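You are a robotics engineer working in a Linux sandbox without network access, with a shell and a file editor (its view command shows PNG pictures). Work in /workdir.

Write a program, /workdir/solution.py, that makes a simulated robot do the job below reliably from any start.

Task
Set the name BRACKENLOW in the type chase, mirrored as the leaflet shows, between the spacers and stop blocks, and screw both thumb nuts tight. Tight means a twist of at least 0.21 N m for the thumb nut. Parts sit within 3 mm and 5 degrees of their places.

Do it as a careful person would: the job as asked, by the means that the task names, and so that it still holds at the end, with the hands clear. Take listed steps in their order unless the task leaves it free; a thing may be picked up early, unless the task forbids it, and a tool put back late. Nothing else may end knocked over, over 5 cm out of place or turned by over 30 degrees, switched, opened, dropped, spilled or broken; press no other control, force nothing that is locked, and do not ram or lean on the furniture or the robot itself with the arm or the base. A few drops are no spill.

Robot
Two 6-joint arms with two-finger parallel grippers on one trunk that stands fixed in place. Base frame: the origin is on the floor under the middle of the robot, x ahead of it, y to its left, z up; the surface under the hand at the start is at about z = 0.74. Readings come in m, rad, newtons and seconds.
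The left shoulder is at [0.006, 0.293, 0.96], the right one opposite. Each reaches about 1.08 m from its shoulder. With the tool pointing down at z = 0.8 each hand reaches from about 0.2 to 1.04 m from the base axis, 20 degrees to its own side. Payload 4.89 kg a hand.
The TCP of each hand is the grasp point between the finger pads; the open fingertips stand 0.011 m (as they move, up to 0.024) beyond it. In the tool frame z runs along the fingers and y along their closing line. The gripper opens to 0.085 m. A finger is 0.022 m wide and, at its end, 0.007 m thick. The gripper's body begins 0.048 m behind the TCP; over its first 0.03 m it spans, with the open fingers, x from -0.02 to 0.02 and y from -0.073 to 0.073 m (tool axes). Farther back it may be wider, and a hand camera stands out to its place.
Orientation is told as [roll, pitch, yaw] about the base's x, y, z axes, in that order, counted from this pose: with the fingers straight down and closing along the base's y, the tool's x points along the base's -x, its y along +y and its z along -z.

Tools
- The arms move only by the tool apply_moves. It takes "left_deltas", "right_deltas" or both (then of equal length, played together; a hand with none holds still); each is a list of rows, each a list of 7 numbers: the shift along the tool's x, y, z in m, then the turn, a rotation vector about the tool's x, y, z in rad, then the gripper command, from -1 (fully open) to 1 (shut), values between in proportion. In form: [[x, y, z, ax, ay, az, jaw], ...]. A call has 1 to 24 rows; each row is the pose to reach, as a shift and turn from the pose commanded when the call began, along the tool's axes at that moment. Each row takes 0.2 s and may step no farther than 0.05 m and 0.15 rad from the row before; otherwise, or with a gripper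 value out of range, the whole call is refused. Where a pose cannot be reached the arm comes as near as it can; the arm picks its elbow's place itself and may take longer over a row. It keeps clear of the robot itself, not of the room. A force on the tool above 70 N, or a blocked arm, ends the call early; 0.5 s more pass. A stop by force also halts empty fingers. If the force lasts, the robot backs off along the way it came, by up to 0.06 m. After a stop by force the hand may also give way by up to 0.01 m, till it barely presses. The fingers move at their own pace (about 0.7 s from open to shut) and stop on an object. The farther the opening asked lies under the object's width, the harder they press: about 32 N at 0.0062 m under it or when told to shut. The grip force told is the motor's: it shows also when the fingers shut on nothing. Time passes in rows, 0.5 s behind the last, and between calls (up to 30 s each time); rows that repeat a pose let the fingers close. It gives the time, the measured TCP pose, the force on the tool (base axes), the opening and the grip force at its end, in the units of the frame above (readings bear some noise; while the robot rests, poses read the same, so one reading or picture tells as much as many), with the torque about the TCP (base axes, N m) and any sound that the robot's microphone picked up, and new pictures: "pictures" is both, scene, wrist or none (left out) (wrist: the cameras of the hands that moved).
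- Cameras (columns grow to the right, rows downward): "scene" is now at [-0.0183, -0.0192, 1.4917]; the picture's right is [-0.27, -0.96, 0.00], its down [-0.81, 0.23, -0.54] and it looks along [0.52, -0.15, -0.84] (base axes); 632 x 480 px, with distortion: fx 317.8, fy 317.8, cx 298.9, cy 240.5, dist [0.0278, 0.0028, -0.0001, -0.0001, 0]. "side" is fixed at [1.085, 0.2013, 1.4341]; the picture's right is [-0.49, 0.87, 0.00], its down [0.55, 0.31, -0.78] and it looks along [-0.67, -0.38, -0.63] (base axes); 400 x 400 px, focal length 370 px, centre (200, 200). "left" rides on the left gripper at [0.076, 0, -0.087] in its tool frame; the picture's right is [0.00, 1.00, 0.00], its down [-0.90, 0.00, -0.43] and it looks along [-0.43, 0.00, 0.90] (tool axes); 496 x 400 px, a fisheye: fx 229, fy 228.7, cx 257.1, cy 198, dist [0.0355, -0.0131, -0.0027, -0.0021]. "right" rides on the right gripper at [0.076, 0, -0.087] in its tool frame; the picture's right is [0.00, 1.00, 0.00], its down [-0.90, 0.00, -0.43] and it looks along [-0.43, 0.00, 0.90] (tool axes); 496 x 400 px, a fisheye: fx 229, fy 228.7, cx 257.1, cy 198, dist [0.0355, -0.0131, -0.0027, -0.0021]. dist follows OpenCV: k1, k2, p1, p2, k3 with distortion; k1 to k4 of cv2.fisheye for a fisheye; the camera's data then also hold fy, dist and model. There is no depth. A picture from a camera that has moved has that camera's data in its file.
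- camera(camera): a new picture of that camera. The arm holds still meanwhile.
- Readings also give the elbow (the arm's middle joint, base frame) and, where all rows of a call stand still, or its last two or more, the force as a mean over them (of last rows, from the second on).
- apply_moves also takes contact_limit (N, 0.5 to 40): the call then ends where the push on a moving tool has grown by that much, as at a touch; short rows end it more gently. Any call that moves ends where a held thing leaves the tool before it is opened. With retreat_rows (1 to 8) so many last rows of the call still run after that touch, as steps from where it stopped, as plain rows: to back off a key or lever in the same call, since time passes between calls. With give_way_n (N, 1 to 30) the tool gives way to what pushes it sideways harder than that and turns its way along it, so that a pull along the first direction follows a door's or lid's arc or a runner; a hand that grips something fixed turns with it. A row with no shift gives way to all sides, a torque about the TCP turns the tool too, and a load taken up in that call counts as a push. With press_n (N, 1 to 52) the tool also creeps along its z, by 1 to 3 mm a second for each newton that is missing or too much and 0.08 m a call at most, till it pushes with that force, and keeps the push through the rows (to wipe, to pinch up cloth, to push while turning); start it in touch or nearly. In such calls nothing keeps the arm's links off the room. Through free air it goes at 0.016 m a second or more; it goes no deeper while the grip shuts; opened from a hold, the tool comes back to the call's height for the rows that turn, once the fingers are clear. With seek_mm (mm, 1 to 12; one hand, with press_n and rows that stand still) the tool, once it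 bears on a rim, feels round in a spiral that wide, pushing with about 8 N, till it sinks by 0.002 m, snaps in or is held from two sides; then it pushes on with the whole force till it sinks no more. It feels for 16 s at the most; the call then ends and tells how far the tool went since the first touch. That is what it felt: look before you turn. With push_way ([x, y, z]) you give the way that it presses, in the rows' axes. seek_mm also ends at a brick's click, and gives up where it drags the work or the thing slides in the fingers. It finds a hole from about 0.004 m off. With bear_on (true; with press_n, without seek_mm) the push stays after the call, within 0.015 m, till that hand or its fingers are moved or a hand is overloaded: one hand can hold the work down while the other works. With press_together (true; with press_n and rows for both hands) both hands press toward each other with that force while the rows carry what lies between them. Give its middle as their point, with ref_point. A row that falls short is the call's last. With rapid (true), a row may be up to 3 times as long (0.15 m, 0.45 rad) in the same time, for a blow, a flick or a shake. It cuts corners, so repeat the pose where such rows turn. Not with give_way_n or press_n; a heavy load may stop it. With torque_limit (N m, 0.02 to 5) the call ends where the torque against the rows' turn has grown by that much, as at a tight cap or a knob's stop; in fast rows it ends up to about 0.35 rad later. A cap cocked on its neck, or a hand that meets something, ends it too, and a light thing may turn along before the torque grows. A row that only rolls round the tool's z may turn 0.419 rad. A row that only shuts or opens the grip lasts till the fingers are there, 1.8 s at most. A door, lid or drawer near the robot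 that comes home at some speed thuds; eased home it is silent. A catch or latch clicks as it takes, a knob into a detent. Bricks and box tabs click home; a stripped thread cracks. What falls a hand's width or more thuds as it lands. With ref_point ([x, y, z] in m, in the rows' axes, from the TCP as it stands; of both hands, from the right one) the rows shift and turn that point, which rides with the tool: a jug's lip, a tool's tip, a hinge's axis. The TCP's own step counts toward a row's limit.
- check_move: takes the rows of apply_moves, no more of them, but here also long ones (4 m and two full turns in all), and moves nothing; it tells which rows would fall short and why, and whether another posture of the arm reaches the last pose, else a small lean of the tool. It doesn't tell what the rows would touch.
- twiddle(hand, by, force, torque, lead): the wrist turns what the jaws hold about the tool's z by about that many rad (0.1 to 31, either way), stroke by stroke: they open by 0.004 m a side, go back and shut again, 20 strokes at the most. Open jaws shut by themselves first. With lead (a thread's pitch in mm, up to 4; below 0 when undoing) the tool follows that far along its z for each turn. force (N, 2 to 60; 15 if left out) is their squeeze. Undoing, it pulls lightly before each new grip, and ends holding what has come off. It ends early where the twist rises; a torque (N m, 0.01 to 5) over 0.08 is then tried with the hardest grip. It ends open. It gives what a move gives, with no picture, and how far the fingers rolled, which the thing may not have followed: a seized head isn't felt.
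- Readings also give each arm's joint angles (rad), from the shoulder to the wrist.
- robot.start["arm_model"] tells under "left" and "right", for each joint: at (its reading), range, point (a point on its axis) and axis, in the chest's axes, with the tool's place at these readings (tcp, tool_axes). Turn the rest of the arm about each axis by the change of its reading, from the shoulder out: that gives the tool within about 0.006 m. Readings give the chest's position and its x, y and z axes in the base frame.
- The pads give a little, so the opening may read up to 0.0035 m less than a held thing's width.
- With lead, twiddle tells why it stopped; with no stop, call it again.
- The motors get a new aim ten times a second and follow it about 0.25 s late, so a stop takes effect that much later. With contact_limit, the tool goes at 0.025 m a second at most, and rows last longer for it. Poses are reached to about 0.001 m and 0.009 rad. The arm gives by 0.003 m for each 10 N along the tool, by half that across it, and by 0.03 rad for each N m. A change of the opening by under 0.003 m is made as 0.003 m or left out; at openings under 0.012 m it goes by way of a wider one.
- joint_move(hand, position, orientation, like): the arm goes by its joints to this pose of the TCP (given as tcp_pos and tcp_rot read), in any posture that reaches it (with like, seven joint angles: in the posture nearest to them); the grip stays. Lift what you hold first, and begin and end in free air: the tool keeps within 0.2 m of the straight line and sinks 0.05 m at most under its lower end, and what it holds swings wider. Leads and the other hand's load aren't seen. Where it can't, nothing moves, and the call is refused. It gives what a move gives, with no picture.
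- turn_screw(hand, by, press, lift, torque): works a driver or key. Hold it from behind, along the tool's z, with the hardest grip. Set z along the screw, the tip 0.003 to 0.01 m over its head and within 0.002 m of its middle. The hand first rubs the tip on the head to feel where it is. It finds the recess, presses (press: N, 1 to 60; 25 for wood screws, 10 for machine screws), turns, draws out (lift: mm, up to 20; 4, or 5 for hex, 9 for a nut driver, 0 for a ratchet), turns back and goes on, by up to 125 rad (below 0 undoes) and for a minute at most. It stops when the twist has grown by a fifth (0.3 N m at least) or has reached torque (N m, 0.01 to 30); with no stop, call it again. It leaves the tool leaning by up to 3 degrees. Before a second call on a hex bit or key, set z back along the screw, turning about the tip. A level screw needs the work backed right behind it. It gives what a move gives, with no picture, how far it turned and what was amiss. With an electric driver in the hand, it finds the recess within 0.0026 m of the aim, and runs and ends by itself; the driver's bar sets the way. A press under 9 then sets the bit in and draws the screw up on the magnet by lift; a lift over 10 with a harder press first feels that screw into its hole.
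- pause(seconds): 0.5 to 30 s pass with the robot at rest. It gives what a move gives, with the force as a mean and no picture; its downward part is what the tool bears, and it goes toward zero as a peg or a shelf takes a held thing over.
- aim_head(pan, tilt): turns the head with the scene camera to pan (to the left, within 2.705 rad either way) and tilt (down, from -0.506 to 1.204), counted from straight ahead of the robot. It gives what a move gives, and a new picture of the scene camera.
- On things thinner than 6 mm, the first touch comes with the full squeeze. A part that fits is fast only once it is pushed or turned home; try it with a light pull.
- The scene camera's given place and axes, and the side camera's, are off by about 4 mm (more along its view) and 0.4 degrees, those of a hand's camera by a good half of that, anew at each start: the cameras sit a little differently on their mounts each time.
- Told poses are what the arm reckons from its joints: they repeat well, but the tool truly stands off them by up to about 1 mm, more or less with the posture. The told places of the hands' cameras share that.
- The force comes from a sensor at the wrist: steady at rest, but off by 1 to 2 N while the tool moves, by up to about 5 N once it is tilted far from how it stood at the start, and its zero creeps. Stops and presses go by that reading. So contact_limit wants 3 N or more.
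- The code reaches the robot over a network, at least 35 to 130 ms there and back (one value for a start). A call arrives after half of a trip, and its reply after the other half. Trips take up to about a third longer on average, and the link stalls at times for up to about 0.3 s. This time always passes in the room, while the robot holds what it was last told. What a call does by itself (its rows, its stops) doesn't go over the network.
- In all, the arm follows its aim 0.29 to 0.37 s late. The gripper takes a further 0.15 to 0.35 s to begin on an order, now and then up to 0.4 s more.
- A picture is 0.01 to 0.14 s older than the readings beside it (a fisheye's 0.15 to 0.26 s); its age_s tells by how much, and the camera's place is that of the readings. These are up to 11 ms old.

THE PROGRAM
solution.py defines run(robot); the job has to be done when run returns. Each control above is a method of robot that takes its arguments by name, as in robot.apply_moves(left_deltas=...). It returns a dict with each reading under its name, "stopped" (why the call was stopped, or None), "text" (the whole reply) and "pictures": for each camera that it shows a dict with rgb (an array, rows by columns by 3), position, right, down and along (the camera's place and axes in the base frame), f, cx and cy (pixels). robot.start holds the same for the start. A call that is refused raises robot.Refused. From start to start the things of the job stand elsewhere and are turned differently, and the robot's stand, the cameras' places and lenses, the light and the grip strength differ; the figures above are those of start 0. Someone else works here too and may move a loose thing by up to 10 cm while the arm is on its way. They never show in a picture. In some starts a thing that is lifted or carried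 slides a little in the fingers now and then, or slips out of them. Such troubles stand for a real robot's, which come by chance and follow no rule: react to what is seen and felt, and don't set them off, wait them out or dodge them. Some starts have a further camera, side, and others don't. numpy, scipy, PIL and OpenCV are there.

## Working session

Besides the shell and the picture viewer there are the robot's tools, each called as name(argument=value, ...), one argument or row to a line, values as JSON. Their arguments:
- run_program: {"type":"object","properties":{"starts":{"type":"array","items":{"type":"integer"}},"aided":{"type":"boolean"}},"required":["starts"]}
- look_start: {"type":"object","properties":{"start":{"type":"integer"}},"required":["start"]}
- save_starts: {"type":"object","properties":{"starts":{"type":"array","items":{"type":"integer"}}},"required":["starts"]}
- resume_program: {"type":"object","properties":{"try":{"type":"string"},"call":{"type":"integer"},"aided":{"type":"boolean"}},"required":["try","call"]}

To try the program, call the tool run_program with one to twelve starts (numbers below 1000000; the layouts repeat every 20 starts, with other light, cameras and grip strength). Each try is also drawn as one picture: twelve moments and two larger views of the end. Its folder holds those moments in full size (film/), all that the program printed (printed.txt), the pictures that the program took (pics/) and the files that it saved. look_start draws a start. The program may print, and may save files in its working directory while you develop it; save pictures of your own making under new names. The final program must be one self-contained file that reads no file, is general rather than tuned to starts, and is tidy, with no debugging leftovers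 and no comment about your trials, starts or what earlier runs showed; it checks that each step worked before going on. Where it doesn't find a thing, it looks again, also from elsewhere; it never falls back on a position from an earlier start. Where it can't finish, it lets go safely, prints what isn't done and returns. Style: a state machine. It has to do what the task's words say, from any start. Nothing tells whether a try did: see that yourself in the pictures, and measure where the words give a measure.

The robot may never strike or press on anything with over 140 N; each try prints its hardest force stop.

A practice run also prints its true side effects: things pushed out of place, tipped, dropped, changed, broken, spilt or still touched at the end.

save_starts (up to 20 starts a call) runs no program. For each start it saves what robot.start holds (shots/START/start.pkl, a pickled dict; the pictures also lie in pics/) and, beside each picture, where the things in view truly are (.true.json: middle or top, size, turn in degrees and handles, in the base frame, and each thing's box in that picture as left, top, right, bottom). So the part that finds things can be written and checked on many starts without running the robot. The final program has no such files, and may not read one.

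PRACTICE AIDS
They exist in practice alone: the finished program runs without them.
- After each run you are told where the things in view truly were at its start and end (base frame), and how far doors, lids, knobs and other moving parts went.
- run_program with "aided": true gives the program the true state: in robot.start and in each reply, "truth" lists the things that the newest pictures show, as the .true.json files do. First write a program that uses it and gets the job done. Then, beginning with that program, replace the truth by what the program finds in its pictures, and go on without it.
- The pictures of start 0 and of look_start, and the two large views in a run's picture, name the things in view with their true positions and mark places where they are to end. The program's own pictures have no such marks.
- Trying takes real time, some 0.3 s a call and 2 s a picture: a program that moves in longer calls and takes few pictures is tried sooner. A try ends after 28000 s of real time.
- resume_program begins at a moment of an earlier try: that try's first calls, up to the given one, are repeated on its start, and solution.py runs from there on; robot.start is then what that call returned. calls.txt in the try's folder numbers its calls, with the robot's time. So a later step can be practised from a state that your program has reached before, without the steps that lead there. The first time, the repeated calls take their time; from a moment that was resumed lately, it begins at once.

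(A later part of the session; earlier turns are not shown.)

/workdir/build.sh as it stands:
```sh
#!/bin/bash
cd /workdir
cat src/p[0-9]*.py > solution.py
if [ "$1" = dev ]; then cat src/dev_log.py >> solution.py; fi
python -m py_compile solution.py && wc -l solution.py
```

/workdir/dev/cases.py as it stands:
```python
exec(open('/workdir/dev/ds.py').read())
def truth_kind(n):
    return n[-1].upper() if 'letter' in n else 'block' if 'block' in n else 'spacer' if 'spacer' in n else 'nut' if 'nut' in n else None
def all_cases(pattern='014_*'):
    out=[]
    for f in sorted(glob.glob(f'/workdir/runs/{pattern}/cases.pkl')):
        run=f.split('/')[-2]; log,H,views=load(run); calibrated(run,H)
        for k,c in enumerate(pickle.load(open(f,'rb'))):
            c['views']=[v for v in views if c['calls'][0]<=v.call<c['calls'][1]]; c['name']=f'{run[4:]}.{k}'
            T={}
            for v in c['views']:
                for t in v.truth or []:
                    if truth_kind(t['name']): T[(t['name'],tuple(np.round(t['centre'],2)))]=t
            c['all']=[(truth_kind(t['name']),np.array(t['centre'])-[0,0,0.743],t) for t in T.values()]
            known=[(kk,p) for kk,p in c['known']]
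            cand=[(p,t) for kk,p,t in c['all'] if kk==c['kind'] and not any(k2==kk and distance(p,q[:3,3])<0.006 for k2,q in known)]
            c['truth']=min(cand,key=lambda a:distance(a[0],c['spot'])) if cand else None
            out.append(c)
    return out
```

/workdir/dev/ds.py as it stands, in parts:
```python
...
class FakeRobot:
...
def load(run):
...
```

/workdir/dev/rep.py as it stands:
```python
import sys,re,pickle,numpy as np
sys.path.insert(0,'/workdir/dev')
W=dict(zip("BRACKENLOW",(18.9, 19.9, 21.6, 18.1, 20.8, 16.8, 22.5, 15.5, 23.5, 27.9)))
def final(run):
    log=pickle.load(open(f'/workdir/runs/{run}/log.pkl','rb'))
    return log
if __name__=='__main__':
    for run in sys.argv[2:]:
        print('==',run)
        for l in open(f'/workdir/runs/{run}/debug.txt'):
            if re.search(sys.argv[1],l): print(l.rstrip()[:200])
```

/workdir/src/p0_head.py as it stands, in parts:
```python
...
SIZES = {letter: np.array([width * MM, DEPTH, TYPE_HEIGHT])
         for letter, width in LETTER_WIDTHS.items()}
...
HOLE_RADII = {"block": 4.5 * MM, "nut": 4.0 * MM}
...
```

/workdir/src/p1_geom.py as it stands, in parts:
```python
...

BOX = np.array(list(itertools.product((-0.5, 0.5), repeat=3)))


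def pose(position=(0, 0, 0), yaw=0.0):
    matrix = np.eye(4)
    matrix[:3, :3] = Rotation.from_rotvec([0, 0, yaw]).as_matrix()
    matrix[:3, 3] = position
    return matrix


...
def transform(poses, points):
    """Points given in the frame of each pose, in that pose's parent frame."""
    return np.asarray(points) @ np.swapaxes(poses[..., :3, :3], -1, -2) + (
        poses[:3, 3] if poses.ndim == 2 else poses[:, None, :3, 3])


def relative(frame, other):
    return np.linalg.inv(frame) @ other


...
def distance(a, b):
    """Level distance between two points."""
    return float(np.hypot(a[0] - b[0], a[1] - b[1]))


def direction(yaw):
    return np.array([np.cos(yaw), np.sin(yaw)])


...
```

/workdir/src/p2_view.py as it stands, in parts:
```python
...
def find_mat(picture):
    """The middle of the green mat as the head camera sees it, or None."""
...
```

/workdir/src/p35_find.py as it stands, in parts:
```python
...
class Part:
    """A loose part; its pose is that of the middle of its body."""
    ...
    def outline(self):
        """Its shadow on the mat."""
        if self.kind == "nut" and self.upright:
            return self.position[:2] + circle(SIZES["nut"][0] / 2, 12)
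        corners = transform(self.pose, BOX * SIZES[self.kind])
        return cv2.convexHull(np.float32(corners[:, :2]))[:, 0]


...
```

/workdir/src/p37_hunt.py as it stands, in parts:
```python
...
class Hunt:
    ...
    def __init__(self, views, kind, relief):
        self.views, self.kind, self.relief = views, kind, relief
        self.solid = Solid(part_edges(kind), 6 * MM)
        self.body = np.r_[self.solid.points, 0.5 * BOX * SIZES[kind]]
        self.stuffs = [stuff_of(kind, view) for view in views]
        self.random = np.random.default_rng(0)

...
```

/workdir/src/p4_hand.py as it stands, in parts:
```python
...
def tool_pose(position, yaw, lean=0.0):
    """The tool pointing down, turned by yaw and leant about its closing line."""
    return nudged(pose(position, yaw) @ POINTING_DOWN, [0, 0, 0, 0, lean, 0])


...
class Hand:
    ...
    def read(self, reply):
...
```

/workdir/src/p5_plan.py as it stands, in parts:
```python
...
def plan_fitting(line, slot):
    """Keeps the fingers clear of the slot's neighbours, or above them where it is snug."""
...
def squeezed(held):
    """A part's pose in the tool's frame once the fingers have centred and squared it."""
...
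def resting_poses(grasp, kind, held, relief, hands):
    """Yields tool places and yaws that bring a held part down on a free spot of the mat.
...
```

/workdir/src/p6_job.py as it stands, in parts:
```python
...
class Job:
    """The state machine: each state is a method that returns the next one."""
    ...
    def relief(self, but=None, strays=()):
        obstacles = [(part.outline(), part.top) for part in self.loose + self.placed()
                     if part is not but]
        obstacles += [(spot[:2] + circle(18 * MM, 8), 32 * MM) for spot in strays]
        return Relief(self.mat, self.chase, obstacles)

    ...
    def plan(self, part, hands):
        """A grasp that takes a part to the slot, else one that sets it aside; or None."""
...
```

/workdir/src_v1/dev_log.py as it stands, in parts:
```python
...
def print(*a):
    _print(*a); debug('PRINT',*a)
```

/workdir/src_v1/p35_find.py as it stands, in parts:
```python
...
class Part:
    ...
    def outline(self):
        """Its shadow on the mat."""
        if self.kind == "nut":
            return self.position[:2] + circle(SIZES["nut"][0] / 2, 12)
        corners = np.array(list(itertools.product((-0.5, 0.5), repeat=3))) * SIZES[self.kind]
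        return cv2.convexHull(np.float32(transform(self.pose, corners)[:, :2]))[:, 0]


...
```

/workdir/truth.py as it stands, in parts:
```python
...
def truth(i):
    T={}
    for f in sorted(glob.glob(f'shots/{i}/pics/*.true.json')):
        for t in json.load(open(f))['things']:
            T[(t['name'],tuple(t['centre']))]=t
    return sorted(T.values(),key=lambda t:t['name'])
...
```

```bash
cd /workdir && python - <<'EOF'
def sub(p,old,new,n=1):
    s=open(p).read(); assert s.count(old)==n,(p,old[:40],s.count(old)); open(p,'w').write(s.replace(old,new))
sub('src/p37_hunt.py','''        self.body = np.r_[self.solid.points, 0.5 * BOX * SIZES[kind]]
''','''        core = np.array(list(itertools.product(np.linspace(-0.35, 0.35, 6), repeat=3))) * SIZES[kind]
        core = core[np.hypot(*core[:, :2].T) > HOLE_RADII.get(kind, 0)]
        self.body = np.r_[self.solid.points, core]
''')
sub('src/p1_geom.py','''BOX = np.array(list(itertools.product((-0.5, 0.5), repeat=3)))


def pose(position''','def pose(position')
sub('src/p35_find.py','''        corners = transform(self.pose, BOX * SIZES[self.kind])
        return cv2.convexHull(np.float32(corners[:, :2]))[:, 0]''','''        corners = np.array(list(itertools.product((-0.5, 0.5), repeat=3))) * SIZES[self.kind]
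        return cv2.convexHull(np.float32(transform(self.pose, corners)[:, :2]))[:, 0]''')
EOF
OMP_NUM_THREADS=1 python dev/t11.py false 4 6 7 21 49 50
cat > dev/t17.py <<'EOF'
exec(open('/workdir/dev/cases.py').read())
def debug(*a): pass
for i in range(20):
    st=pickle.load(open(f'shots/{i}/start.pkl','rb')); job=Job(FakeRobot(st))
    job.mat=find_mat(st['pictures']['scene']); T=truth(i); out=[]
    for t in T:
        c=np.array(t['centre'])
        if t['name']=='type chase':
            y=np.radians(t['yaw']+180); job.chase=pose([*(c[:2]+0.053*direction(y+np.pi/2)),0],y)
        elif truth_kind(t['name']):
            k=truth_kind(t['name']); job.loose.append(Part(k,pose([*c[:2],SIZES[k][2]/2],np.radians(t['yaw']))))
    if sum(p.kind=='nut' for p in job.loose)<2: job.loose.append(Part('nut',pose([*(job.mat+[-0.18,-0.11]),0.0075])))
    t0=time.process_time()
    for slot in job.steps:
        job.slot=slot; job.fitting=plan_fitting(job.line,slot); goal=transform(job.chase,[slot.x,0,0])
        ps=[p for p in job.loose if p.kind==slot.kind]
        if not ps: out.append(slot.kind+'?'); slot.seat=slot.pose(); continue
        part=min(ps,key=lambda p:distance(p.position,goal)); g=job.plan(part,job.hands)
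        if g is None: out.append(slot.kind+':NONE')
        elif not g.direct or g.hand.side=='left' or g.opening-g.width<0.009:
            out.append(f"{slot.kind}:{g.hand.side[0]}{'' if g.direct else ' side c%.1f l%.1f'%(g.cost,g.lean)} p{(g.opening-g.width)*500:.1f}")
            if not g.direct:
                held=squeezed(relative(tool_pose(g.position,g.yaw,g.lean),part.pose)); g.hand.position=g.position
                r=next(resting_poses(g,part.kind,held,job.relief(but=part),job.hands),None); out[-1]+=f' ->{r and r[0][:2].round(2)}'
        job.loose.remove(part); slot.seat=slot.pose()
    print(i,job.mat.round(3),' | '.join(out),f'{time.process_time()-t0:.1f}s')
EOF
python dev/t17.py
```

```text
4 K K 0.44 spacer 0.07 block 0.00 nut 0.01
6 block K 0.18 spacer 0.29 block 0.12 nut 0.29
7 R K -0.01 spacer 0.41 block 0.33 nut 0.36
21 K K 0.15 spacer 0.46[118.   0.  19.] block 0.38 nut 0.41
49 spacer K -0.10 spacer 0.39 block 0.30 nut 0.29
50 C K 0.16 spacer 0.40 block 0.32 nut 0.39
0 [ 0.448 -0.163] nut:l p5.0 0.1s
1 [ 0.446 -0.16 ] block:r p3.5 | nut:l p5.0 0.1s
2 [ 0.442 -0.168] spacer:r p3.5 | nut:l p5.0 0.1s
3 [ 0.454 -0.257] block:r p2.0 | block:r side c6.4 l0.0 p2.0 ->[ 0.37 -0.37] | nut:l p5.0 0.5s
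4 [ 0.434 -0.162] block:l p5.0 | spacer:r p3.5 | nut:l p5.0 0.1s
5 [ 0.445 -0.162] N:r side c2.6 l0.0 p5.0 ->[ 0.32 -0.07] | nut:l p5.0 0.2s
6 [ 0.463 -0.214] nut:l p5.0 0.1s
7 [ 0.442 -0.162] E:r p3.5 | nut:l p5.0 0.1s
8 [ 0.436 -0.261] block:r side c2.7 l0.0 p3.5 ->[ 0.47 -0.23] | block:l p5.0 | A:l p5.0 | nut:l p5.0 0.2s
9 [ 0.452 -0.165] block:r side c2.8 l0.0 p5.0 ->[ 0.33 -0.27] | nut:l p5.0 0.2s
10 [ 0.454 -0.17 ] block:r side c2.7 l0.0 p5.0 ->[ 0.53 -0.28] | nut:l p5.0 0.2s
11 [ 0.454 -0.167] K:r p3.5 | nut:l p5.0 0.1s
12 [ 0.447 -0.158] nut:l p5.0 0.1s
13 [ 0.447 -0.167] block:r side c3.2 l0.0 p3.5 ->[ 0.39 -0.27] | R:r side c2.7 l0.0 p5.0 ->[ 0.48 -0.05] | nut:l p5.0 0.3s
14 [ 0.46  -0.159] nut:l p5.0 0.1s
15 [ 0.45 -0.15] block:l side c4.4 l0.0 p2.0 ->[ 0.33 -0.27] | E:r p3.5 | nut:l p5.0 0.3s
16 [ 0.456 -0.17 ] block:r side c3.3 l0.0 p5.0 ->[ 0.33 -0.28] | nut:l p5.0 0.2s
17 [ 0.453 -0.166] block:r side c2.5 l0.0 p5.0 ->[ 0.33 -0.27] | nut:l p5.0 0.2s
18 [ 0.44  -0.158] nut:l p5.0 0.1s
19 [ 0.442 -0.162] block:r side c2.7 l0.0 p5.0 ->[ 0.58 -0.27] | block:l p5.0 | O:r side c2.6 l0.0 p5.0 ->[ 0.49 -0.09] | nut:l p5.0 0.2s
```

```bash
cd /workdir && ./build.sh dev
```

```text
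1709 solution.py
```

run_program(
  starts=[1,5,14,4,15,18],
  aided=true,
)

```text
start 1: the program ran to its end; ended at 1186 s after 418 calls; force stops 0; side effects: none; picture: runs/015_start1/film.png
truly, at the start (base frame, m): type chase middle [0.439, -0.241, 0.765], turned -178.0 degrees; brass letter w middle [0.439, -0.045, 0.755], turned -163.0 degrees; brass letter o middle [0.576, -0.093, 0.755], turned -3.0 degrees; brass letter l middle [0.578, -0.027, 0.755], turned 180.0 degrees; brass letter n middle [0.349, -0.1, 0.755], turned 46.0 degrees; brass letter e middle [0.297, -0.065, 0.755], turned 152.0 degrees; brass letter k middle [0.649, -0.104, 0.755], turned 178.0 degrees; brass letter c middle [0.619, -0.057, 0.755], turned -58.0 degrees; brass letter a middle [0.341, -0.055, 0.755], turned -178.0 degrees; brass letter r middle [0.507, -0.045, 0.755], turned 178.0 degrees; brass letter b middle [0.513, -0.108, 0.755], turned -174.0 degrees; silver spacer middle [0.473, -0.1, 0.753], turned -159.0 degrees; black stop block middle [0.635, -0.183, 0.755], turned -168.0 degrees; silver spacer middle [0.413, -0.123, 0.753], turned 166.0 degrees; black stop block middle [0.3, -0.253, 0.755], turned -152.0 degrees; thumb nut middle [0.637, -0.238, 0.75], turned -165.0 degrees
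truly, at the end (base frame, m): type chase middle [0.439, -0.241, 0.765], turned -178.0 degrees; brass letter w middle [0.528, -0.186, 0.763], turned -178.0 degrees; brass letter o middle [0.502, -0.187, 0.763], turned 1.0 degrees; brass letter l middle [0.483, -0.187, 0.763], turned -179.0 degrees; brass letter n middle [0.464, -0.188, 0.763], turned -179.0 degrees; brass letter e middle [0.443, -0.188, 0.763], turned -178.0 degrees; brass letter k middle [0.424, -0.188, 0.763], turned -178.0 degrees; brass letter c middle [0.405, -0.188, 0.763], turned -178.0 degrees; brass letter a middle [0.385, -0.189, 0.763], turned -179.0 degrees; brass letter r middle [0.364, -0.19, 0.763], turned -179.0 degrees; brass letter b middle [0.344, -0.191, 0.763], turned -179.0 degrees; silver spacer middle [0.548, -0.185, 0.761], turned -178.0 degrees; black stop block middle [0.571, -0.185, 0.763], turned -179.0 degrees; silver spacer middle [0.327, -0.191, 0.761], turned -177.0 degrees; black stop block middle [0.304, -0.192, 0.763], turned -178.0 degrees; thumb nut middle [0.57, -0.184, 0.782], turned -120.0 degrees
insert: the part has slipped out of the right hand
pick: the part has slipped out of the right hand
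carry: the part has slipped out of the right hand
carry: the B has slid in the fingers
The name is set and locked.
cpu 44.0

start 5: the program ran to its end; ended at 1236 s after 414 calls; force stops 0; side effects: none; picture: runs/015_start5/film.png
truly, at the start (base frame, m): type chase middle [0.451, -0.246, 0.765], turned -179.0 degrees; brass letter w middle [0.446, -0.063, 0.755], turned -178.0 degrees; brass letter o middle [0.571, -0.115, 0.755], turned 159.0 degrees; brass letter l middle [0.554, -0.046, 0.755], turned 151.0 degrees; brass letter n middle [0.346, -0.088, 0.755], turned 176.0 degrees; brass letter e middle [0.342, -0.132, 0.755], turned -144.0 degrees; brass letter k middle [0.66, -0.161, 0.755], turned 42.0 degrees; brass letter c middle [0.632, -0.034, 0.755], turned -142.0 degrees; brass letter a middle [0.258, -0.066, 0.755], turned -167.0 degrees; brass letter r middle [0.499, -0.04, 0.755], turned 163.0 degrees; brass letter b middle [0.388, -0.061, 0.755], turned 157.0 degrees; silver spacer middle [0.528, -0.132, 0.753], turned -179.0 degrees; black stop block middle [0.569, -0.254, 0.755], turned -144.0 degrees; silver spacer middle [0.433, -0.131, 0.753], turned 180.0 degrees; black stop block middle [0.277, -0.226, 0.755], turned -171.0 degrees; thumb nut middle [0.646, -0.238, 0.75], turned -171.0 degrees
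truly, at the end (base frame, m): type chase middle [0.45, -0.246, 0.765], turned -179.0 degrees; brass letter w middle [0.54, -0.192, 0.763], turned -180.0 degrees; brass letter o middle [0.515, -0.193, 0.763], turned -180.0 degrees; brass letter l middle [0.495, -0.192, 0.763], turned -180.0 degrees; brass letter n middle [0.476, -0.192, 0.763], turned -180.0 degrees; brass letter e middle [0.456, -0.192, 0.763], turned -180.0 degrees; brass letter k middle [0.437, -0.193, 0.763], turned -180.0 degrees; brass letter c middle [0.417, -0.193, 0.763], turned -179.0 degrees; brass letter a middle [0.397, -0.194, 0.763], turned -179.0 degrees; brass letter r middle [0.376, -0.193, 0.763], turned -179.0 degrees; brass letter b middle [0.356, -0.193, 0.763], turned -180.0 degrees; silver spacer middle [0.56, -0.192, 0.761], turned -180.0 degrees; black stop block middle [0.582, -0.191, 0.763], turned -180.0 degrees; silver spacer middle [0.34, -0.193, 0.761], turned -180.0 degrees; black stop block middle [0.316, -0.194, 0.763], turned -179.0 degrees; thumb nut middle [0.583, -0.192, 0.782], turned -130.0 degrees
pick: the part has slipped out of the right hand
carry: the part has slipped out of the right hand
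finish: the left hand's move ended early: the arm fell short
The name is set and locked.
cpu 40.3

start 14: the program ran to its end; ended at 1019 s after 321 calls; force stops 0; side effects: none; picture: runs/015_start14/film.png
truly, at the start (base frame, m): type chase middle [0.448, -0.226, 0.765], turned -179.0 degrees; brass letter w middle [0.479, -0.056, 0.755], turned 170.0 degrees; brass letter o middle [0.583, -0.09, 0.755], turned 146.0 degrees; brass letter l middle [0.569, -0.039, 0.755], turned -170.0 degrees; brass letter n middle [0.384, -0.08, 0.755], turned -169.0 degrees; brass letter e middle [0.248, -0.143, 0.755], turned 175.0 degrees; brass letter k middle [0.645, -0.155, 0.755], turned 173.0 degrees; brass letter c middle [0.636, -0.04, 0.755], turned 143.0 degrees; brass letter a middle [0.271, -0.051, 0.755], turned -171.0 degrees; brass letter r middle [0.632, -0.093, 0.755], turned -58.0 degrees; brass letter b middle [0.531, -0.055, 0.755], turned 164.0 degrees; silver spacer middle [0.517, -0.101, 0.753], turned 167.0 degrees; black stop block middle [0.555, -0.266, 0.755], turned 163.0 degrees; silver spacer middle [0.435, -0.071, 0.753], turned -162.0 degrees; black stop block middle [0.345, -0.258, 0.755], turned 168.0 degrees; thumb nut middle [0.64, -0.25, 0.75], turned -175.0 degrees
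truly, at the end (base frame, m): type chase middle [0.448, -0.227, 0.765], turned -179.0 degrees; brass letter w middle [0.537, -0.172, 0.763], turned -179.0 degrees; brass letter o middle [0.512, -0.173, 0.763], turned -179.0 degrees; brass letter l middle [0.492, -0.173, 0.763], turned -179.0 degrees; brass letter n middle [0.473, -0.173, 0.763], turned -179.0 degrees; brass letter e middle [0.453, -0.173, 0.763], turned -179.0 degrees; brass letter k middle [0.434, -0.174, 0.763], turned -179.0 degrees; brass letter c middle [0.415, -0.174, 0.763], turned -179.0 degrees; brass letter a middle [0.394, -0.175, 0.763], turned -179.0 degrees; brass letter r middle [0.373, -0.175, 0.763], turned -179.0 degrees; brass letter b middle [0.352, -0.176, 0.763], turned -179.0 degrees; silver spacer middle [0.558, -0.171, 0.761], turned -179.0 degrees; black stop block middle [0.58, -0.171, 0.763], turned -179.0 degrees; silver spacer middle [0.336, -0.176, 0.761], turned -178.0 degrees; black stop block middle [0.314, -0.177, 0.763], turned -179.0 degrees; thumb nut middle [0.58, -0.171, 0.782], turned -130.0 degrees
carry: the spacer has slid in the fingers
The name is set and locked.
cpu 18.4

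start 4: the program ran to its end; ended at 1383 s after 487 calls; force stops 0; side effects: none; picture: runs/015_start4/film.png
truly, at the start (base frame, m): type chase middle [0.428, -0.251, 0.765], turned -179.0 degrees; brass letter w middle [0.371, -0.104, 0.755], turned 64.0 degrees; brass letter o middle [0.573, -0.115, 0.755], turned -177.0 degrees; brass letter l middle [0.574, -0.059, 0.755], turned -161.0 degrees; brass letter n middle [0.39, -0.044, 0.755], turned 170.0 degrees; brass letter e middle [0.325, -0.029, 0.755], turned 151.0 degrees; brass letter k middle [0.642, -0.173, 0.755], turned -127.0 degrees; brass letter c middle [0.622, -0.026, 0.755], turned -157.0 degrees; brass letter a middle [0.269, -0.09, 0.755], turned 136.0 degrees; brass letter r middle [0.502, -0.035, 0.755], turned -146.0 degrees; brass letter b middle [0.51, -0.098, 0.755], turned 163.0 degrees; silver spacer middle [0.457, -0.078, 0.753], turned 177.0 degrees; black stop block middle [0.488, -0.282, 0.755], turned -160.0 degrees; silver spacer middle [0.475, -0.139, 0.753], turned 177.0 degrees; black stop block middle [0.291, -0.275, 0.755], turned -166.0 degrees; thumb nut middle [0.639, -0.282, 0.75], turned 155.0 degrees
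truly, at the end (base frame, m): type chase middle [0.428, -0.251, 0.765], turned -179.0 degrees; brass letter w middle [0.518, -0.196, 0.763], turned -178.0 degrees; brass letter o middle [0.492, -0.197, 0.763], turned -178.0 degrees; brass letter l middle [0.473, -0.197, 0.763], turned -178.0 degrees; brass letter n middle [0.454, -0.197, 0.763], turned -178.0 degrees; brass letter e middle [0.432, -0.198, 0.763], turned -179.0 degrees; brass letter k middle [0.414, -0.198, 0.763], turned -179.0 degrees; brass letter c middle [0.394, -0.199, 0.763], turned -179.0 degrees; brass letter a middle [0.373, -0.199, 0.763], turned -178.0 degrees; brass letter r middle [0.353, -0.2, 0.763], turned -179.0 degrees; brass letter b middle [0.333, -0.2, 0.763], turned -179.0 degrees; silver spacer middle [0.317, -0.201, 0.761], turned -179.0 degrees; black stop block middle [0.56, -0.195, 0.763], turned -178.0 degrees; silver spacer middle [0.538, -0.196, 0.761], turned -178.0 degrees; black stop block middle [0.294, -0.201, 0.763], turned -179.0 degrees; thumb nut middle [0.56, -0.195, 0.782], turned -159.0 degrees
pick: the part has slipped out of the right hand
pick: the part has slipped out of the right hand
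set_aside: the part has slipped out of the right hand
carry: the part has slipped out of the right hand
The name is set and locked.
cpu 55.9

start 15: the program ran to its end; ended at 204 s after 131 calls; force stops 0; side effects: none; picture: runs/015_start15/film.png
truly, at the start (base frame, m): type chase middle [0.445, -0.248, 0.765], turned -180.0 degrees; brass letter w middle [0.447, -0.032, 0.755], turned -152.0 degrees; brass letter o middle [0.584, -0.104, 0.755], turned 170.0 degrees; brass letter l middle [0.578, -0.037, 0.755], turned -160.0 degrees; brass letter n middle [0.353, -0.096, 0.755], turned -123.0 degrees; brass letter e middle [0.303, -0.137, 0.755], turned -177.0 degrees; brass letter k middle [0.643, -0.139, 0.755], turned -151.0 degrees; brass letter c middle [0.635, -0.04, 0.755], turned 157.0 degrees; brass letter a middle [0.257, -0.136, 0.755], turned -155.0 degrees; brass letter r middle [0.515, -0.024, 0.755], turned 178.0 degrees; brass letter b middle [0.513, -0.095, 0.755], turned -163.0 degrees; silver spacer middle [0.472, -0.078, 0.753], turned -167.0 degrees; black stop block middle [0.508, -0.281, 0.755], turned 155.0 degrees; silver spacer middle [0.404, -0.083, 0.753], turned -169.0 degrees; black stop block middle [0.262, -0.238, 0.755], turned -164.0 degrees; thumb nut middle [0.637, -0.284, 0.75], turned 176.0 degrees
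truly, at the end (base frame, m): type chase middle [0.445, -0.248, 0.765], turned -180.0 degrees; brass letter w middle [0.447, -0.032, 0.755], turned -152.0 degrees; brass letter o middle [0.584, -0.104, 0.755], turned 170.0 degrees; brass letter l middle [0.578, -0.037, 0.755], turned -160.0 degrees; brass letter n middle [0.353, -0.096, 0.755], turned -123.0 degrees; brass letter e middle [0.303, -0.137, 0.755], turned -177.0 degrees; brass letter k middle [0.643, -0.139, 0.755], turned -151.0 degrees; brass letter c middle [0.635, -0.04, 0.755], turned 157.0 degrees; brass letter a middle [0.257, -0.136, 0.755], turned -155.0 degrees; brass letter r middle [0.515, -0.024, 0.755], turned 178.0 degrees; brass letter b middle [0.513, -0.095, 0.755], turned -163.0 degrees; silver spacer middle [0.436, -0.133, 0.753], turned -173.0 degrees; black stop block middle [0.508, -0.281, 0.755], turned 155.0 degrees; silver spacer middle [0.404, -0.083, 0.753], turned -169.0 degrees; black stop block middle [0.262, -0.238, 0.755], turned -164.0 degrees; thumb nut middle [0.637, -0.284, 0.75], turned 176.0 degrees
survey: the mat is not where it should be felt
survey: the mat is not where it should be felt
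survey: the mat is not where it should be felt
survey: the mat is not where it should be felt
survey: the mat is not where it should be felt
survey: the mat is not where it should be felt
survey: the mat is not where it should be felt
survey: the mat is not where it should be felt
survey: the mat is not where it should be felt
survey: the mat is not where it should be felt
survey: the mat is not where it should be felt
survey: the mat is not where it should be felt
survey: the mat is not where it should be felt
Not in place: block, block, spacer, W, O, L, N, E, K, C, A, R, B, spacer, nut, nut
cpu 4.0

start 18: the program ran to its end; ended at 994 s after 330 calls; force stops 0; side effects: none; picture: runs/015_start18/film.png
truly, at the start (base frame, m): type chase middle [0.452, -0.239, 0.765], turned 179.0 degrees; brass letter w middle [0.45, -0.034, 0.755], turned 167.0 degrees; brass letter o middle [0.574, -0.094, 0.755], turned 167.0 degrees; brass letter l middle [0.58, -0.023, 0.755], turned 147.0 degrees; brass letter n middle [0.262, -0.109, 0.755], turned -175.0 degrees; brass letter e middle [0.32, -0.105, 0.755], turned -134.0 degrees; brass letter k middle [0.643, -0.157, 0.755], turned -155.0 degrees; brass letter c middle [0.642, -0.104, 0.755], turned -177.0 degrees; brass letter a middle [0.381, -0.025, 0.755], turned -166.0 degrees; brass letter r middle [0.53, -0.057, 0.755], turned 103.0 degrees; brass letter b middle [0.508, -0.123, 0.755], turned 144.0 degrees; silver spacer middle [0.462, -0.118, 0.753], turned -166.0 degrees; black stop block middle [0.562, -0.27, 0.755], turned -171.0 degrees; silver spacer middle [0.415, -0.122, 0.753], turned -178.0 degrees; black stop block middle [0.382, -0.289, 0.755], turned -168.0 degrees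; thumb nut middle [0.661, -0.293, 0.75], turned -165.0 degrees
truly, at the end (base frame, m): type chase middle [0.452, -0.239, 0.765], turned 179.0 degrees; brass letter w middle [0.543, -0.188, 0.763], turned 179.0 degrees; brass letter o middle [0.518, -0.188, 0.763], turned 179.0 degrees; brass letter l middle [0.498, -0.186, 0.763], turned 178.0 degrees; brass letter n middle [0.478, -0.187, 0.763], turned 179.0 degrees; brass letter e middle [0.459, -0.186, 0.763], turned 179.0 degrees; brass letter k middle [0.44, -0.185, 0.763], turned 179.0 degrees; brass letter c middle [0.42, -0.185, 0.763], turned 178.0 degrees; brass letter a middle [0.4, -0.184, 0.763], turned 178.0 degrees; brass letter r middle [0.379, -0.184, 0.763], turned 178.0 degrees; brass letter b middle [0.359, -0.183, 0.763], turned 178.0 degrees; silver spacer middle [0.563, -0.189, 0.761], turned 179.0 degrees; black stop block middle [0.586, -0.189, 0.763], turned 179.0 degrees; silver spacer middle [0.342, -0.184, 0.761], turned 178.0 degrees; black stop block middle [0.319, -0.183, 0.763], turned 179.0 degrees; thumb nut middle [0.586, -0.189, 0.782], turned -113.0 degrees
pick: the fingers did not close on the block
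The name is set and locked.
cpu 22.6
```

```bash
cd /workdir
head -5 runs/015_start15/debug.txt | cut -c1-700; python - <<'EOF'
import pickle,numpy as np
log=pickle.load(open('/workdir/runs/015_start15/log.pkl','rb'))
for i,e in enumerate(log[:40]):
    r=e['reply']; print(i,e['name'],np.round(r['right_tcp_pos'],4),r['right_tcp_rot'],r['right_grip_width'],r['right_ft_force'],{k:v for k,v in e['kw'].items() if 'deltas' not in k},(r.get('stopped') or '')[:70])
EOF
python dev/rep.py 'PRINT|hunt|aside|strays|proof' 015_start1 015_start5 015_start4 015_start18 | sed -e 's/found \[.*\] strays/strays/' | cut -c1-190
```

```text
#14 found [('O', [0.585, -0.107]), ('N', [0.354, -0.099]), ('K', [0.645, -0.142]), ('A', [0.258, -0.139]), ('W', [0.447, -0.033]), ('block', [0.509, -0.284]), ('R', [0.516, -0.025]), ('B', [0.515, -0.098]), ('C', [0.636, -0.041]), ('E', [0.304, -0.141]), ('nut', [0.247, -0.299]), ('nut', [0.639, -0.288]), ('L', [0.579, -0.038]), ('block', [0.263, -0.241]), ('spacer', [0.406, -0.084]), ('spacer', [0.472, -0.081])] strays [[0.7185, -0.222, 0.02], [0.243, -0.3795, 0.02], [0.7245, 0.0135, 0.02], [0.2625, -0.3795, 0.02], [0.204, -0.342, 0.02], [0.288, -0.3795, 0.02]]
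#21 PRINT survey: the mat is not where it should be felt
#30 PRINT survey: the mat is not where it should be felt
#39 PRINT survey: the mat is not where it should be felt
#48 PRINT survey: the mat is not where it should be felt
0 start [ 0.5621 -0.545   0.9909] [0.0, -0.002, 0.002] 0.0853 [0.0, 0.0, 0.0] {} 
1 apply_moves [ 0.5621 -0.545   0.9909] [0.0, -0.002, 0.002] 0.0853 [-0.3, -0.1, -0.1] {} 
2 apply_moves [ 0.5622 -0.5449  0.9909] [0.0, -0.002, 0.002] 0.0853 [0.2, -0.2, 0.0] {} 
3 apply_moves [ 0.5622 -0.5448  1.0999] [0.0, -0.002, 0.002] 0.0853 [-0.2, 0.1, -0.6] {} 
4 apply_moves [ 0.45   -0.1494  1.1002] [-0.003, 0.0, 0.316] 0.0853 [-0.5, 0.0, 0.1] {} 
5 apply_moves [ 0.4502 -0.15    0.8807] [-0.002, 0.0, 0.316] 0.0853 [-0.5, 0.0, 0.1] {} 
6 apply_moves [ 0.4504 -0.1499  0.8799] [-0.002, -0.002, 0.316] 0.0853 [-0.5, 0.4, -0.1] {} 
7 apply_moves [ 0.6904 -0.22    0.8431] [0.002, 0.005, 0.002] 0.0853 [-0.7, -0.1, -0.6] {'pictures': 'wrist'} 
8 apply_moves [ 0.5737 -0.2198  0.8429] [0.002, 0.005, 0.002] 0.0853 [0.2, 0.3, 0.0] {'pictures': 'wrist'} 
9 apply_moves [ 0.4576 -0.2203  0.8431] [0.002, 0.005, 0.002] 0.0853 [0.2, 0.2, 0.1] {'pictures': 'wrist'} 
10 apply_moves [ 0.3408 -0.2202  0.8433] [0.002, 0.005, 0.002] 0.0853 [0.0, -0.2, -0.3] {'pictures': 'wrist'} 
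11 apply_moves [ 0.3404 -0.0698  0.8432] [0.001, 0.002, 0.002] 0.0853 [-0.3, -0.3, 0.5] {'pictures': 'wrist'} 
12 apply_moves [ 0.4577 -0.0701  0.8434] [0.001, 0.002, 0.002] 0.0853 [-0.6, 0.3, 0.0] {'pictures': 'wrist'} 
13 apply_moves [ 0.5741 -0.0703  0.8427] [0.001, 0.002, 0.002] 0.0853 [-1.0, -0.3, 0.0] {'pictures': 'wrist'} 
14 apply_moves [ 0.6904 -0.0704  0.843 ] [0.001, 0.002, 0.002] 0.0853 [-0.3, -0.1, -0.1] {'pictures': 'wrist'} 
15 apply_moves [ 0.6903 -0.0704  0.843 ] [0.001, 0.002, 0.002] 0.0203 [-0.7, 0.0, 0.0] {} 
16 apply_moves [ 0.4498 -0.1347  0.8302] [0.004, 0.0, 0.347] 0.0203 [0.0, 0.1, 0.0] {} 
17 apply_moves [ 0.4503 -0.1341  0.7865] [0.0, 0.003, 0.347] 0.0203 [-0.2, -0.2, 0.8] {'contact_limit': 4} stopped in row 11 (right hand): the force on the tool changed by as mu
18 apply_moves [ 0.4502 -0.1343  0.7865] [0.0, 0.003, 0.347] 0.0203 [-0.4, 0.2, 0.8] {'contact_limit': 4, 'pictures': 'none'} stopped in row 3 (right hand): the force on the tool changed by as muc
19 apply_moves [ 0.4502 -0.1343  0.7864] [0.0, 0.003, 0.347] 0.0203 [-0.3, -0.3, 2.8] {'press_n': 2} 
20 apply_moves [ 0.4498 -0.1345  0.8298] [0.0, 0.002, 0.347] 0.0203 [-0.4, -0.3, -0.2] {} 
21 apply_moves [ 0.4497 -0.1345  0.8297] [0.0, 0.002, 0.347] 0.0853 [0.0, -0.1, -0.5] {} 
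22 apply_moves [ 0.4497 -0.1345  0.8297] [0.0, 0.002, 0.347] 0.0853 [-0.4, -0.3, -0.2] {} 
23 apply_moves [ 0.4495 -0.1345  0.8423] [0.0, 0.002, 0.347] 0.0853 [0.1, -0.3, -0.6] {} 
24 apply_moves [ 0.4494 -0.1345  0.8423] [0.0, 0.002, 0.347] 0.02 [0.0, -0.1, -0.8] {} 
25 apply_moves [ 0.45   -0.1352  0.8295] [0.0, 0.002, 0.347] 0.02 [0.2, -0.1, -0.1] {} 
26 apply_moves [ 0.4505 -0.1355  0.7866] [0.0, 0.002, 0.347] 0.02 [-0.6, -0.2, -0.2] {'contact_limit': 4} stopped in row 11 (right hand): the force on the tool changed by as mu
27 apply_moves [ 0.4504 -0.1354  0.7866] [0.0, 0.002, 0.347] 0.02 [-0.9, -0.4, -0.1] {'contact_limit': 4, 'pictures': 'none'} stopped in row 3 (right hand): the force on the tool changed by as muc
28 apply_moves [ 0.4504 -0.1354  0.7866] [0.0, 0.002, 0.347] 0.02 [-1.3, -0.6, 2.2] {'press_n': 2} 
29 apply_moves [ 0.4502 -0.1355  0.8292] [0.0, 0.002, 0.347] 0.02 [-0.2, -0.3, -0.6] {} 
30 apply_moves [ 0.4502 -0.1354  0.8293] [0.0, 0.002, 0.347] 0.0853 [-0.2, -0.1, -0.5] {} 
31 apply_moves [ 0.4502 -0.1354  0.8293] [0.0, 0.002, 0.347] 0.0853 [-0.5, 0.4, -0.7] {} 
32 apply_moves [ 0.4499 -0.1353  0.8424] [0.0, 0.002, 0.347] 0.0853 [-0.1, -0.6, -0.6] {} 
33 apply_moves [ 0.4499 -0.1353  0.8424] [0.0, 0.002, 0.347] 0.0197 [-0.2, -0.2, -0.8] {} 
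34 apply_moves [ 0.4492 -0.1349  0.8295] [0.0, 0.0, 0.356] 0.0197 [-0.2, -0.3, -0.1] {} 
35 apply_moves [ 0.4504 -0.1349  0.7865] [0.0, 0.002, 0.356] 0.0197 [0.4, -0.1, 1.1] {'contact_limit': 4} stopped in row 11 (right hand): the force on the tool changed by as mu
36 apply_moves [ 0.4501 -0.1346  0.7865] [0.0, 0.002, 0.356] 0.0197 [0.3, -0.6, 0.8] {'contact_limit': 4, 'pictures': 'none'} stopped in row 3 (right hand): the force on the tool changed by as muc
37 apply_moves [ 0.4501 -0.1346  0.7865] [0.0, 0.002, 0.356] 0.0197 [-0.3, -0.6, 2.7] {'press_n': 2} 
38 apply_moves [ 0.4496 -0.1347  0.8297] [0.0, 0.0, 0.356] 0.0197 [0.1, -0.1, -0.4] {} 
39 apply_moves [ 0.4496 -0.1347  0.8293] [0.0, 0.0, 0.356] 0.0847 [-0.4, 0.0, -0.3] {} 
== 015_start1
#14 found [('nut', [0.639, -0.239]), ('K', [0.65, -0.105]), ('N', [0.35, -0.101]), ('O', [0.577, -0.095]), ('W', [0.439, -0.045]), ('block', [0.302, -0.255]), ('B', [0.515, -0.109]), ('R', [
#26 found [('nut', [0.638, -0.238]), ('K', [0.649, -0.104]), ('O', [0.576, -0.093]), ('W', [0.44, -0.045]), ('R', [0.507, -0.045]), ('N', [0.349, -0.099]), ('block', [0.635, -0.183]), ('A', 
#53 PRINT insert: the part has slipped out of the right hand
#64 found [('nut', [0.638, -0.238]), ('K', [0.649, -0.104]), ('O', [0.576, -0.093]), ('W', [0.44, -0.045]), ('R', [0.507, -0.045]), ('N', [0.349, -0.099]), ('A', [0.342, -0.054]), ('B', [0.5
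#72 hunt [0.3051, -0.1914, 0.056] block 0.6470 [305.2 -192.0 20.1 | -0 0 -3123]
#139 PRINT pick: the part has slipped out of the right hand
#150 found [('nut', [0.638, -0.238]), ('K', [0.649, -0.104]), ('R', [0.507, -0.045]), ('A', [0.342, -0.054]), ('B', [0.514, -0.107]), ('E', [0.297, -0.065]), ('C', [0.62, -0.057]), ('nut', [
#158 hunt [0.3503, -0.0982, 0.0892] N 0.6434 [349.1 -97.8 11.7 | -0 -0 813]
#214 PRINT carry: the part has slipped out of the right hand
#225 strays [[0.602, -0.0715, 0.02], [0.
#233 hunt [0.5818, -0.0903, 0.0901] C 0.6476 [601.0 -71.9 11.7 | 0 0 -1252]
#289 PRINT carry: the B has slid in the fingers
#294 aside [0.3693, -0.267, 0.0362] 0.8522 0.0000 [-0.0003, 0.0003, 0.003] [-0.6, 0.0, 0.5] [370.8 -264.7 14.7 | 0 0 -2294]
#308 aside [0.3711, -0.2649, 0.034] 0.8522 0.0000 [-0.0002, 0.0002, 0.0028] [-0.3, -0.4, -1.5] [370.9 -264.7 11.7 | -0 0 -2285]
#318 hunt [0.3709, -0.2647, 0.0117] B 0.6361 [370.5 -265.4 11.7 | -0 0 -2292]
#370 proof stopped in row 4 (right hand): the torque grew by the amount asked; the commanded pose is now the measured one 0.0259 [0.01, 0.01, -0.18] [0.5 0.1 -0.3 | 2 0 26]
#408 proof stopped in row 3 (left hand): the torque grew by the amount asked; the commanded pose is now the measured one 0.0259 [-0.29, 0.1, -0.02] [-0.0 -0.1 0.1 | 0 -2 21]
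#418 PRINT The name is set and locked.
#418 PRINT cpu 44.0000
== 015_start5
#14 found [('nut', [0.645, -0.237]), ('K', [0.659, -0.16]), ('O', [0.57, -0.115]), ('A', [0.256, -0.065]), ('block', [0.567, -0.254]), ('W', [0.444, -0.062]), ('R', [0.498, -0.039]), ('C', [
#26 found [('nut', [0.646, -0.237]), ('O', [0.572, -0.114]), ('K', [0.66, -0.16]), ('A', [0.258, -0.065]), ('W', [0.446, -0.062]), ('block', [0.569, -0.254]), ('R', [0.499, -0.039]), ('N', [
#139 PRINT pick: the part has slipped out of the right hand
#150 found [('nut', [0.646, -0.237]), ('K', [0.66, -0.16]), ('A', [0.258, -0.065]), ('R', [0.499, -0.039]), ('C', [0.631, -0.034]), ('B', [0.388, -0.06]), ('nut', [0.255, -0.282]), ('spacer'
#158 hunt [0.3389, -0.1342, 0.0901] E 0.6401 [319.2 -146.2 8.4 | 358 -1541 358]
#169 aside [0.3113, -0.111, 0.0277] 1.3192 -0.0000 [0.0004, 0.0004, 0.0004] [0.4, 0.9, -0.4] [310.3 -116.3 8.4 | -195 -1562 -195]
#179 hunt [0.3103, -0.1163, 0.0084] E 0.6478 [310.3 -116.7 8.4 | -200 -1561 -200]
#192 aside [0.3168, -0.0976, 0.0222] 1.2208 1.0000 [-0.0009, 0.0001, -0.0005] [-1.8, 5.7, 0.5] [308.8 -116.6 11.7 | 0 -0 1215]
#203 hunt [0.3088, -0.1166, 0.0117] E 0.5931 [309.4 -116.1 11.7 | -0 -0 -1913]
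#229 PRINT carry: the part has slipped out of the right hand
#240 strays [[0.6
#248 hunt [0.6613, -0.159, 0.0897] K 0.5763 [670.2 -161.8 11.7 | 0 -0 622]
#366 proof stopped in row 4 (right hand): the torque grew by the amount asked; the commanded pose is now the measured one 0.0260 [0.02, -0.05, -0.2] [-0.4 0.3 -0.3 | 0 -2 23]
#404 proof stopped in row 3 (left hand): the torque grew by the amount asked; the commanded pose is now the measured one 0.0260 [0.03, -0.11, -0.21] [-0.3 0.1 0.1 | -0 4 11]
#414 PRINT finish: the left hand's move ended early: the arm fell short
#414 PRINT The name is set and locked.
#414 PRINT cpu 40.3000
== 015_start4
#14 found [('K', [0.641, -0.171]), ('N', [0.388, -0.043]), ('O', [0.571, -0.115]), ('A', [0.268, -0.089]), ('W', [0.369, -0.103]), ('R', [0.5, -0.033]), ('block', [0.29, -0.275]), ('B', [0.5
#26 found [('O', [0.573, -0.115]), ('K', [0.641, -0.173]), ('N', [0.389, -0.045]), ('W', [0.37, -0.104]), ('A', [0.269, -0.091]), ('R', [0.501, -0.036]), ('block', [0.29, -0.275]), ('B', [0.
#164 PRINT pick: the part has slipped out of the right hand
#175 found [('K', [0.641, -0.173]), ('A', [0.269, -0.091]), ('R', [0.501, -0.036]), ('B', [0.509, -0.099]), ('C', [0.622, -0.026]), ('nut', [0.639, -0.282]), ('spacer', [0.456, -0.078]), ('n
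#183 hunt [0.3208, -0.0274, 0.0912] E 0.5614 [347.5 -43.8 8.4 | 1521 -972 1521]
#190 PRINT pick: the part has slipped out of the right hand
#202 found [('K', [0.641, -0.173]), ('A', [0.269, -0.091]), ('R', [0.501, -0.036]), ('B', [0.509, -0.099]), ('C', [0.622, -0.026]), ('nut', [0.639, -0.282]), ('spacer', [0.456, -0.078]), ('n
#210 hunt [0.3508, -0.0511, 0.0895] E 0.6465 [346.9 -44.1 8.4 | 1530 -964 1530]
#220 PRINT set_aside: the part has slipped out of the right hand
#231 found [('K', [0.641, -0.173]), ('A', [0.269, -0.091]), ('R', [0.501, -0.036]), ('B', [0.509, -0.099]), ('C', [0.622, -0.026]), ('nut', [0.639, -0.282]), ('spacer', [0.456, -0.078]), ('n
#239 hunt [0.3444, -0.0355, 0.0902] E 0.6350 [347.6 -89.9 8.4 | -1188 1223 1188]
#255 aside [0.351, -0.0674, 0.0222] 1.2208 1.0000 [0.0, -0.0, -0.0] [-0.2, -0.9, 4.4] [344.0 -86.6 11.7 | 0 0 -1921]
#266 hunt [0.344, -0.0866, 0.0117] E 0.5980 [344.2 -86.0 11.7 | -0 -0 -1922]
#322 PRINT carry: the part has slipped out of the right hand
#333 strays [[0.314, -0.1285, 0.02], [0.6395, -0.391, 0.02], [0.3
#341 hunt [0.3309, -0.1334, 0.0901] A 0.6265 [312.2 -128.7 10.8 | 2071 -292 2071]
#354 aside [0.329, -0.0983, 0.0247] 1.5708 1.0000 [0.0002, -0.0002, -0.001] [0.7, -2.4, 3.0] [329.2 -116.7 11.7 | 0 -0 1572]
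#365 hunt [0.3292, -0.1167, 0.0117] A 0.5834 [329.0 -115.9 11.6 | 0 0 1573]
#452 proof stopped in row 3 (right hand): the torque grew by the amount asked; the commanded pose is now the measured one 0.0259 [0.0, 0.07, -0.09] [0.2 -0.3 -0.6 | 4 4 10]
#477 proof stopped in row 3 (left hand): the torque grew by the amount asked; the commanded pose is now the measured one 0.0259 [0.01, -0.01, -0.11] [0.1 0.1 0.4 | -0 2 7]
#487 PRINT The name is set and locked.
#487 PRINT cpu 55.9000
== 015_start18
#14 found [('N', [0.262, -0.111]), ('A', [0.38, -0.024]), ('K', [0.643, -0.155]), ('O', [0.573, -0.096]), ('B', [0.509, -0.124]), ('block', [0.562, -0.271]), ('E', [0.318, -0.107]), ('block'
#26 found [('N', [0.262, -0.109]), ('A', [0.38, -0.024]), ('O', [0.574, -0.094]), ('K', [0.643, -0.156]), ('block', [0.562, -0.269]), ('W', [0.451, -0.033]), ('block', [0.382, -0.288]), ('B'
#33 PRINT pick: the fingers did not close on the block
#44 found [('N', [0.262, -0.109]), ('A', [0.38, -0.024]), ('O', [0.574, -0.094]), ('K', [0.643, -0.156]), ('W', [0.451, -0.033]), ('block', [0.382, -0.288]), ('B', [0.509, -0.122]), ('R', [0
#52 hunt [0.5629, -0.2691, 0.0367] block 0.6375 [621.9 -290.2 12.0 | 0 0 3111]
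#284 proof stopped in row 3 (right hand): the torque grew by the amount asked; the commanded pose is now the measured one 0.0259 [-0.04, -0.01, -0.03] [-0.3 0.0 -0.2 | 0 0 5]
#321 proof stopped in row 3 (left hand): the torque grew by the amount asked; the commanded pose is now the measured one 0.0259 [-0.03, -0.14, -0.07] [0.2 0.3 -0.2 | 0 0 6]
#330 PRINT The name is set and locked.
#330 PRINT cpu 22.6000
```

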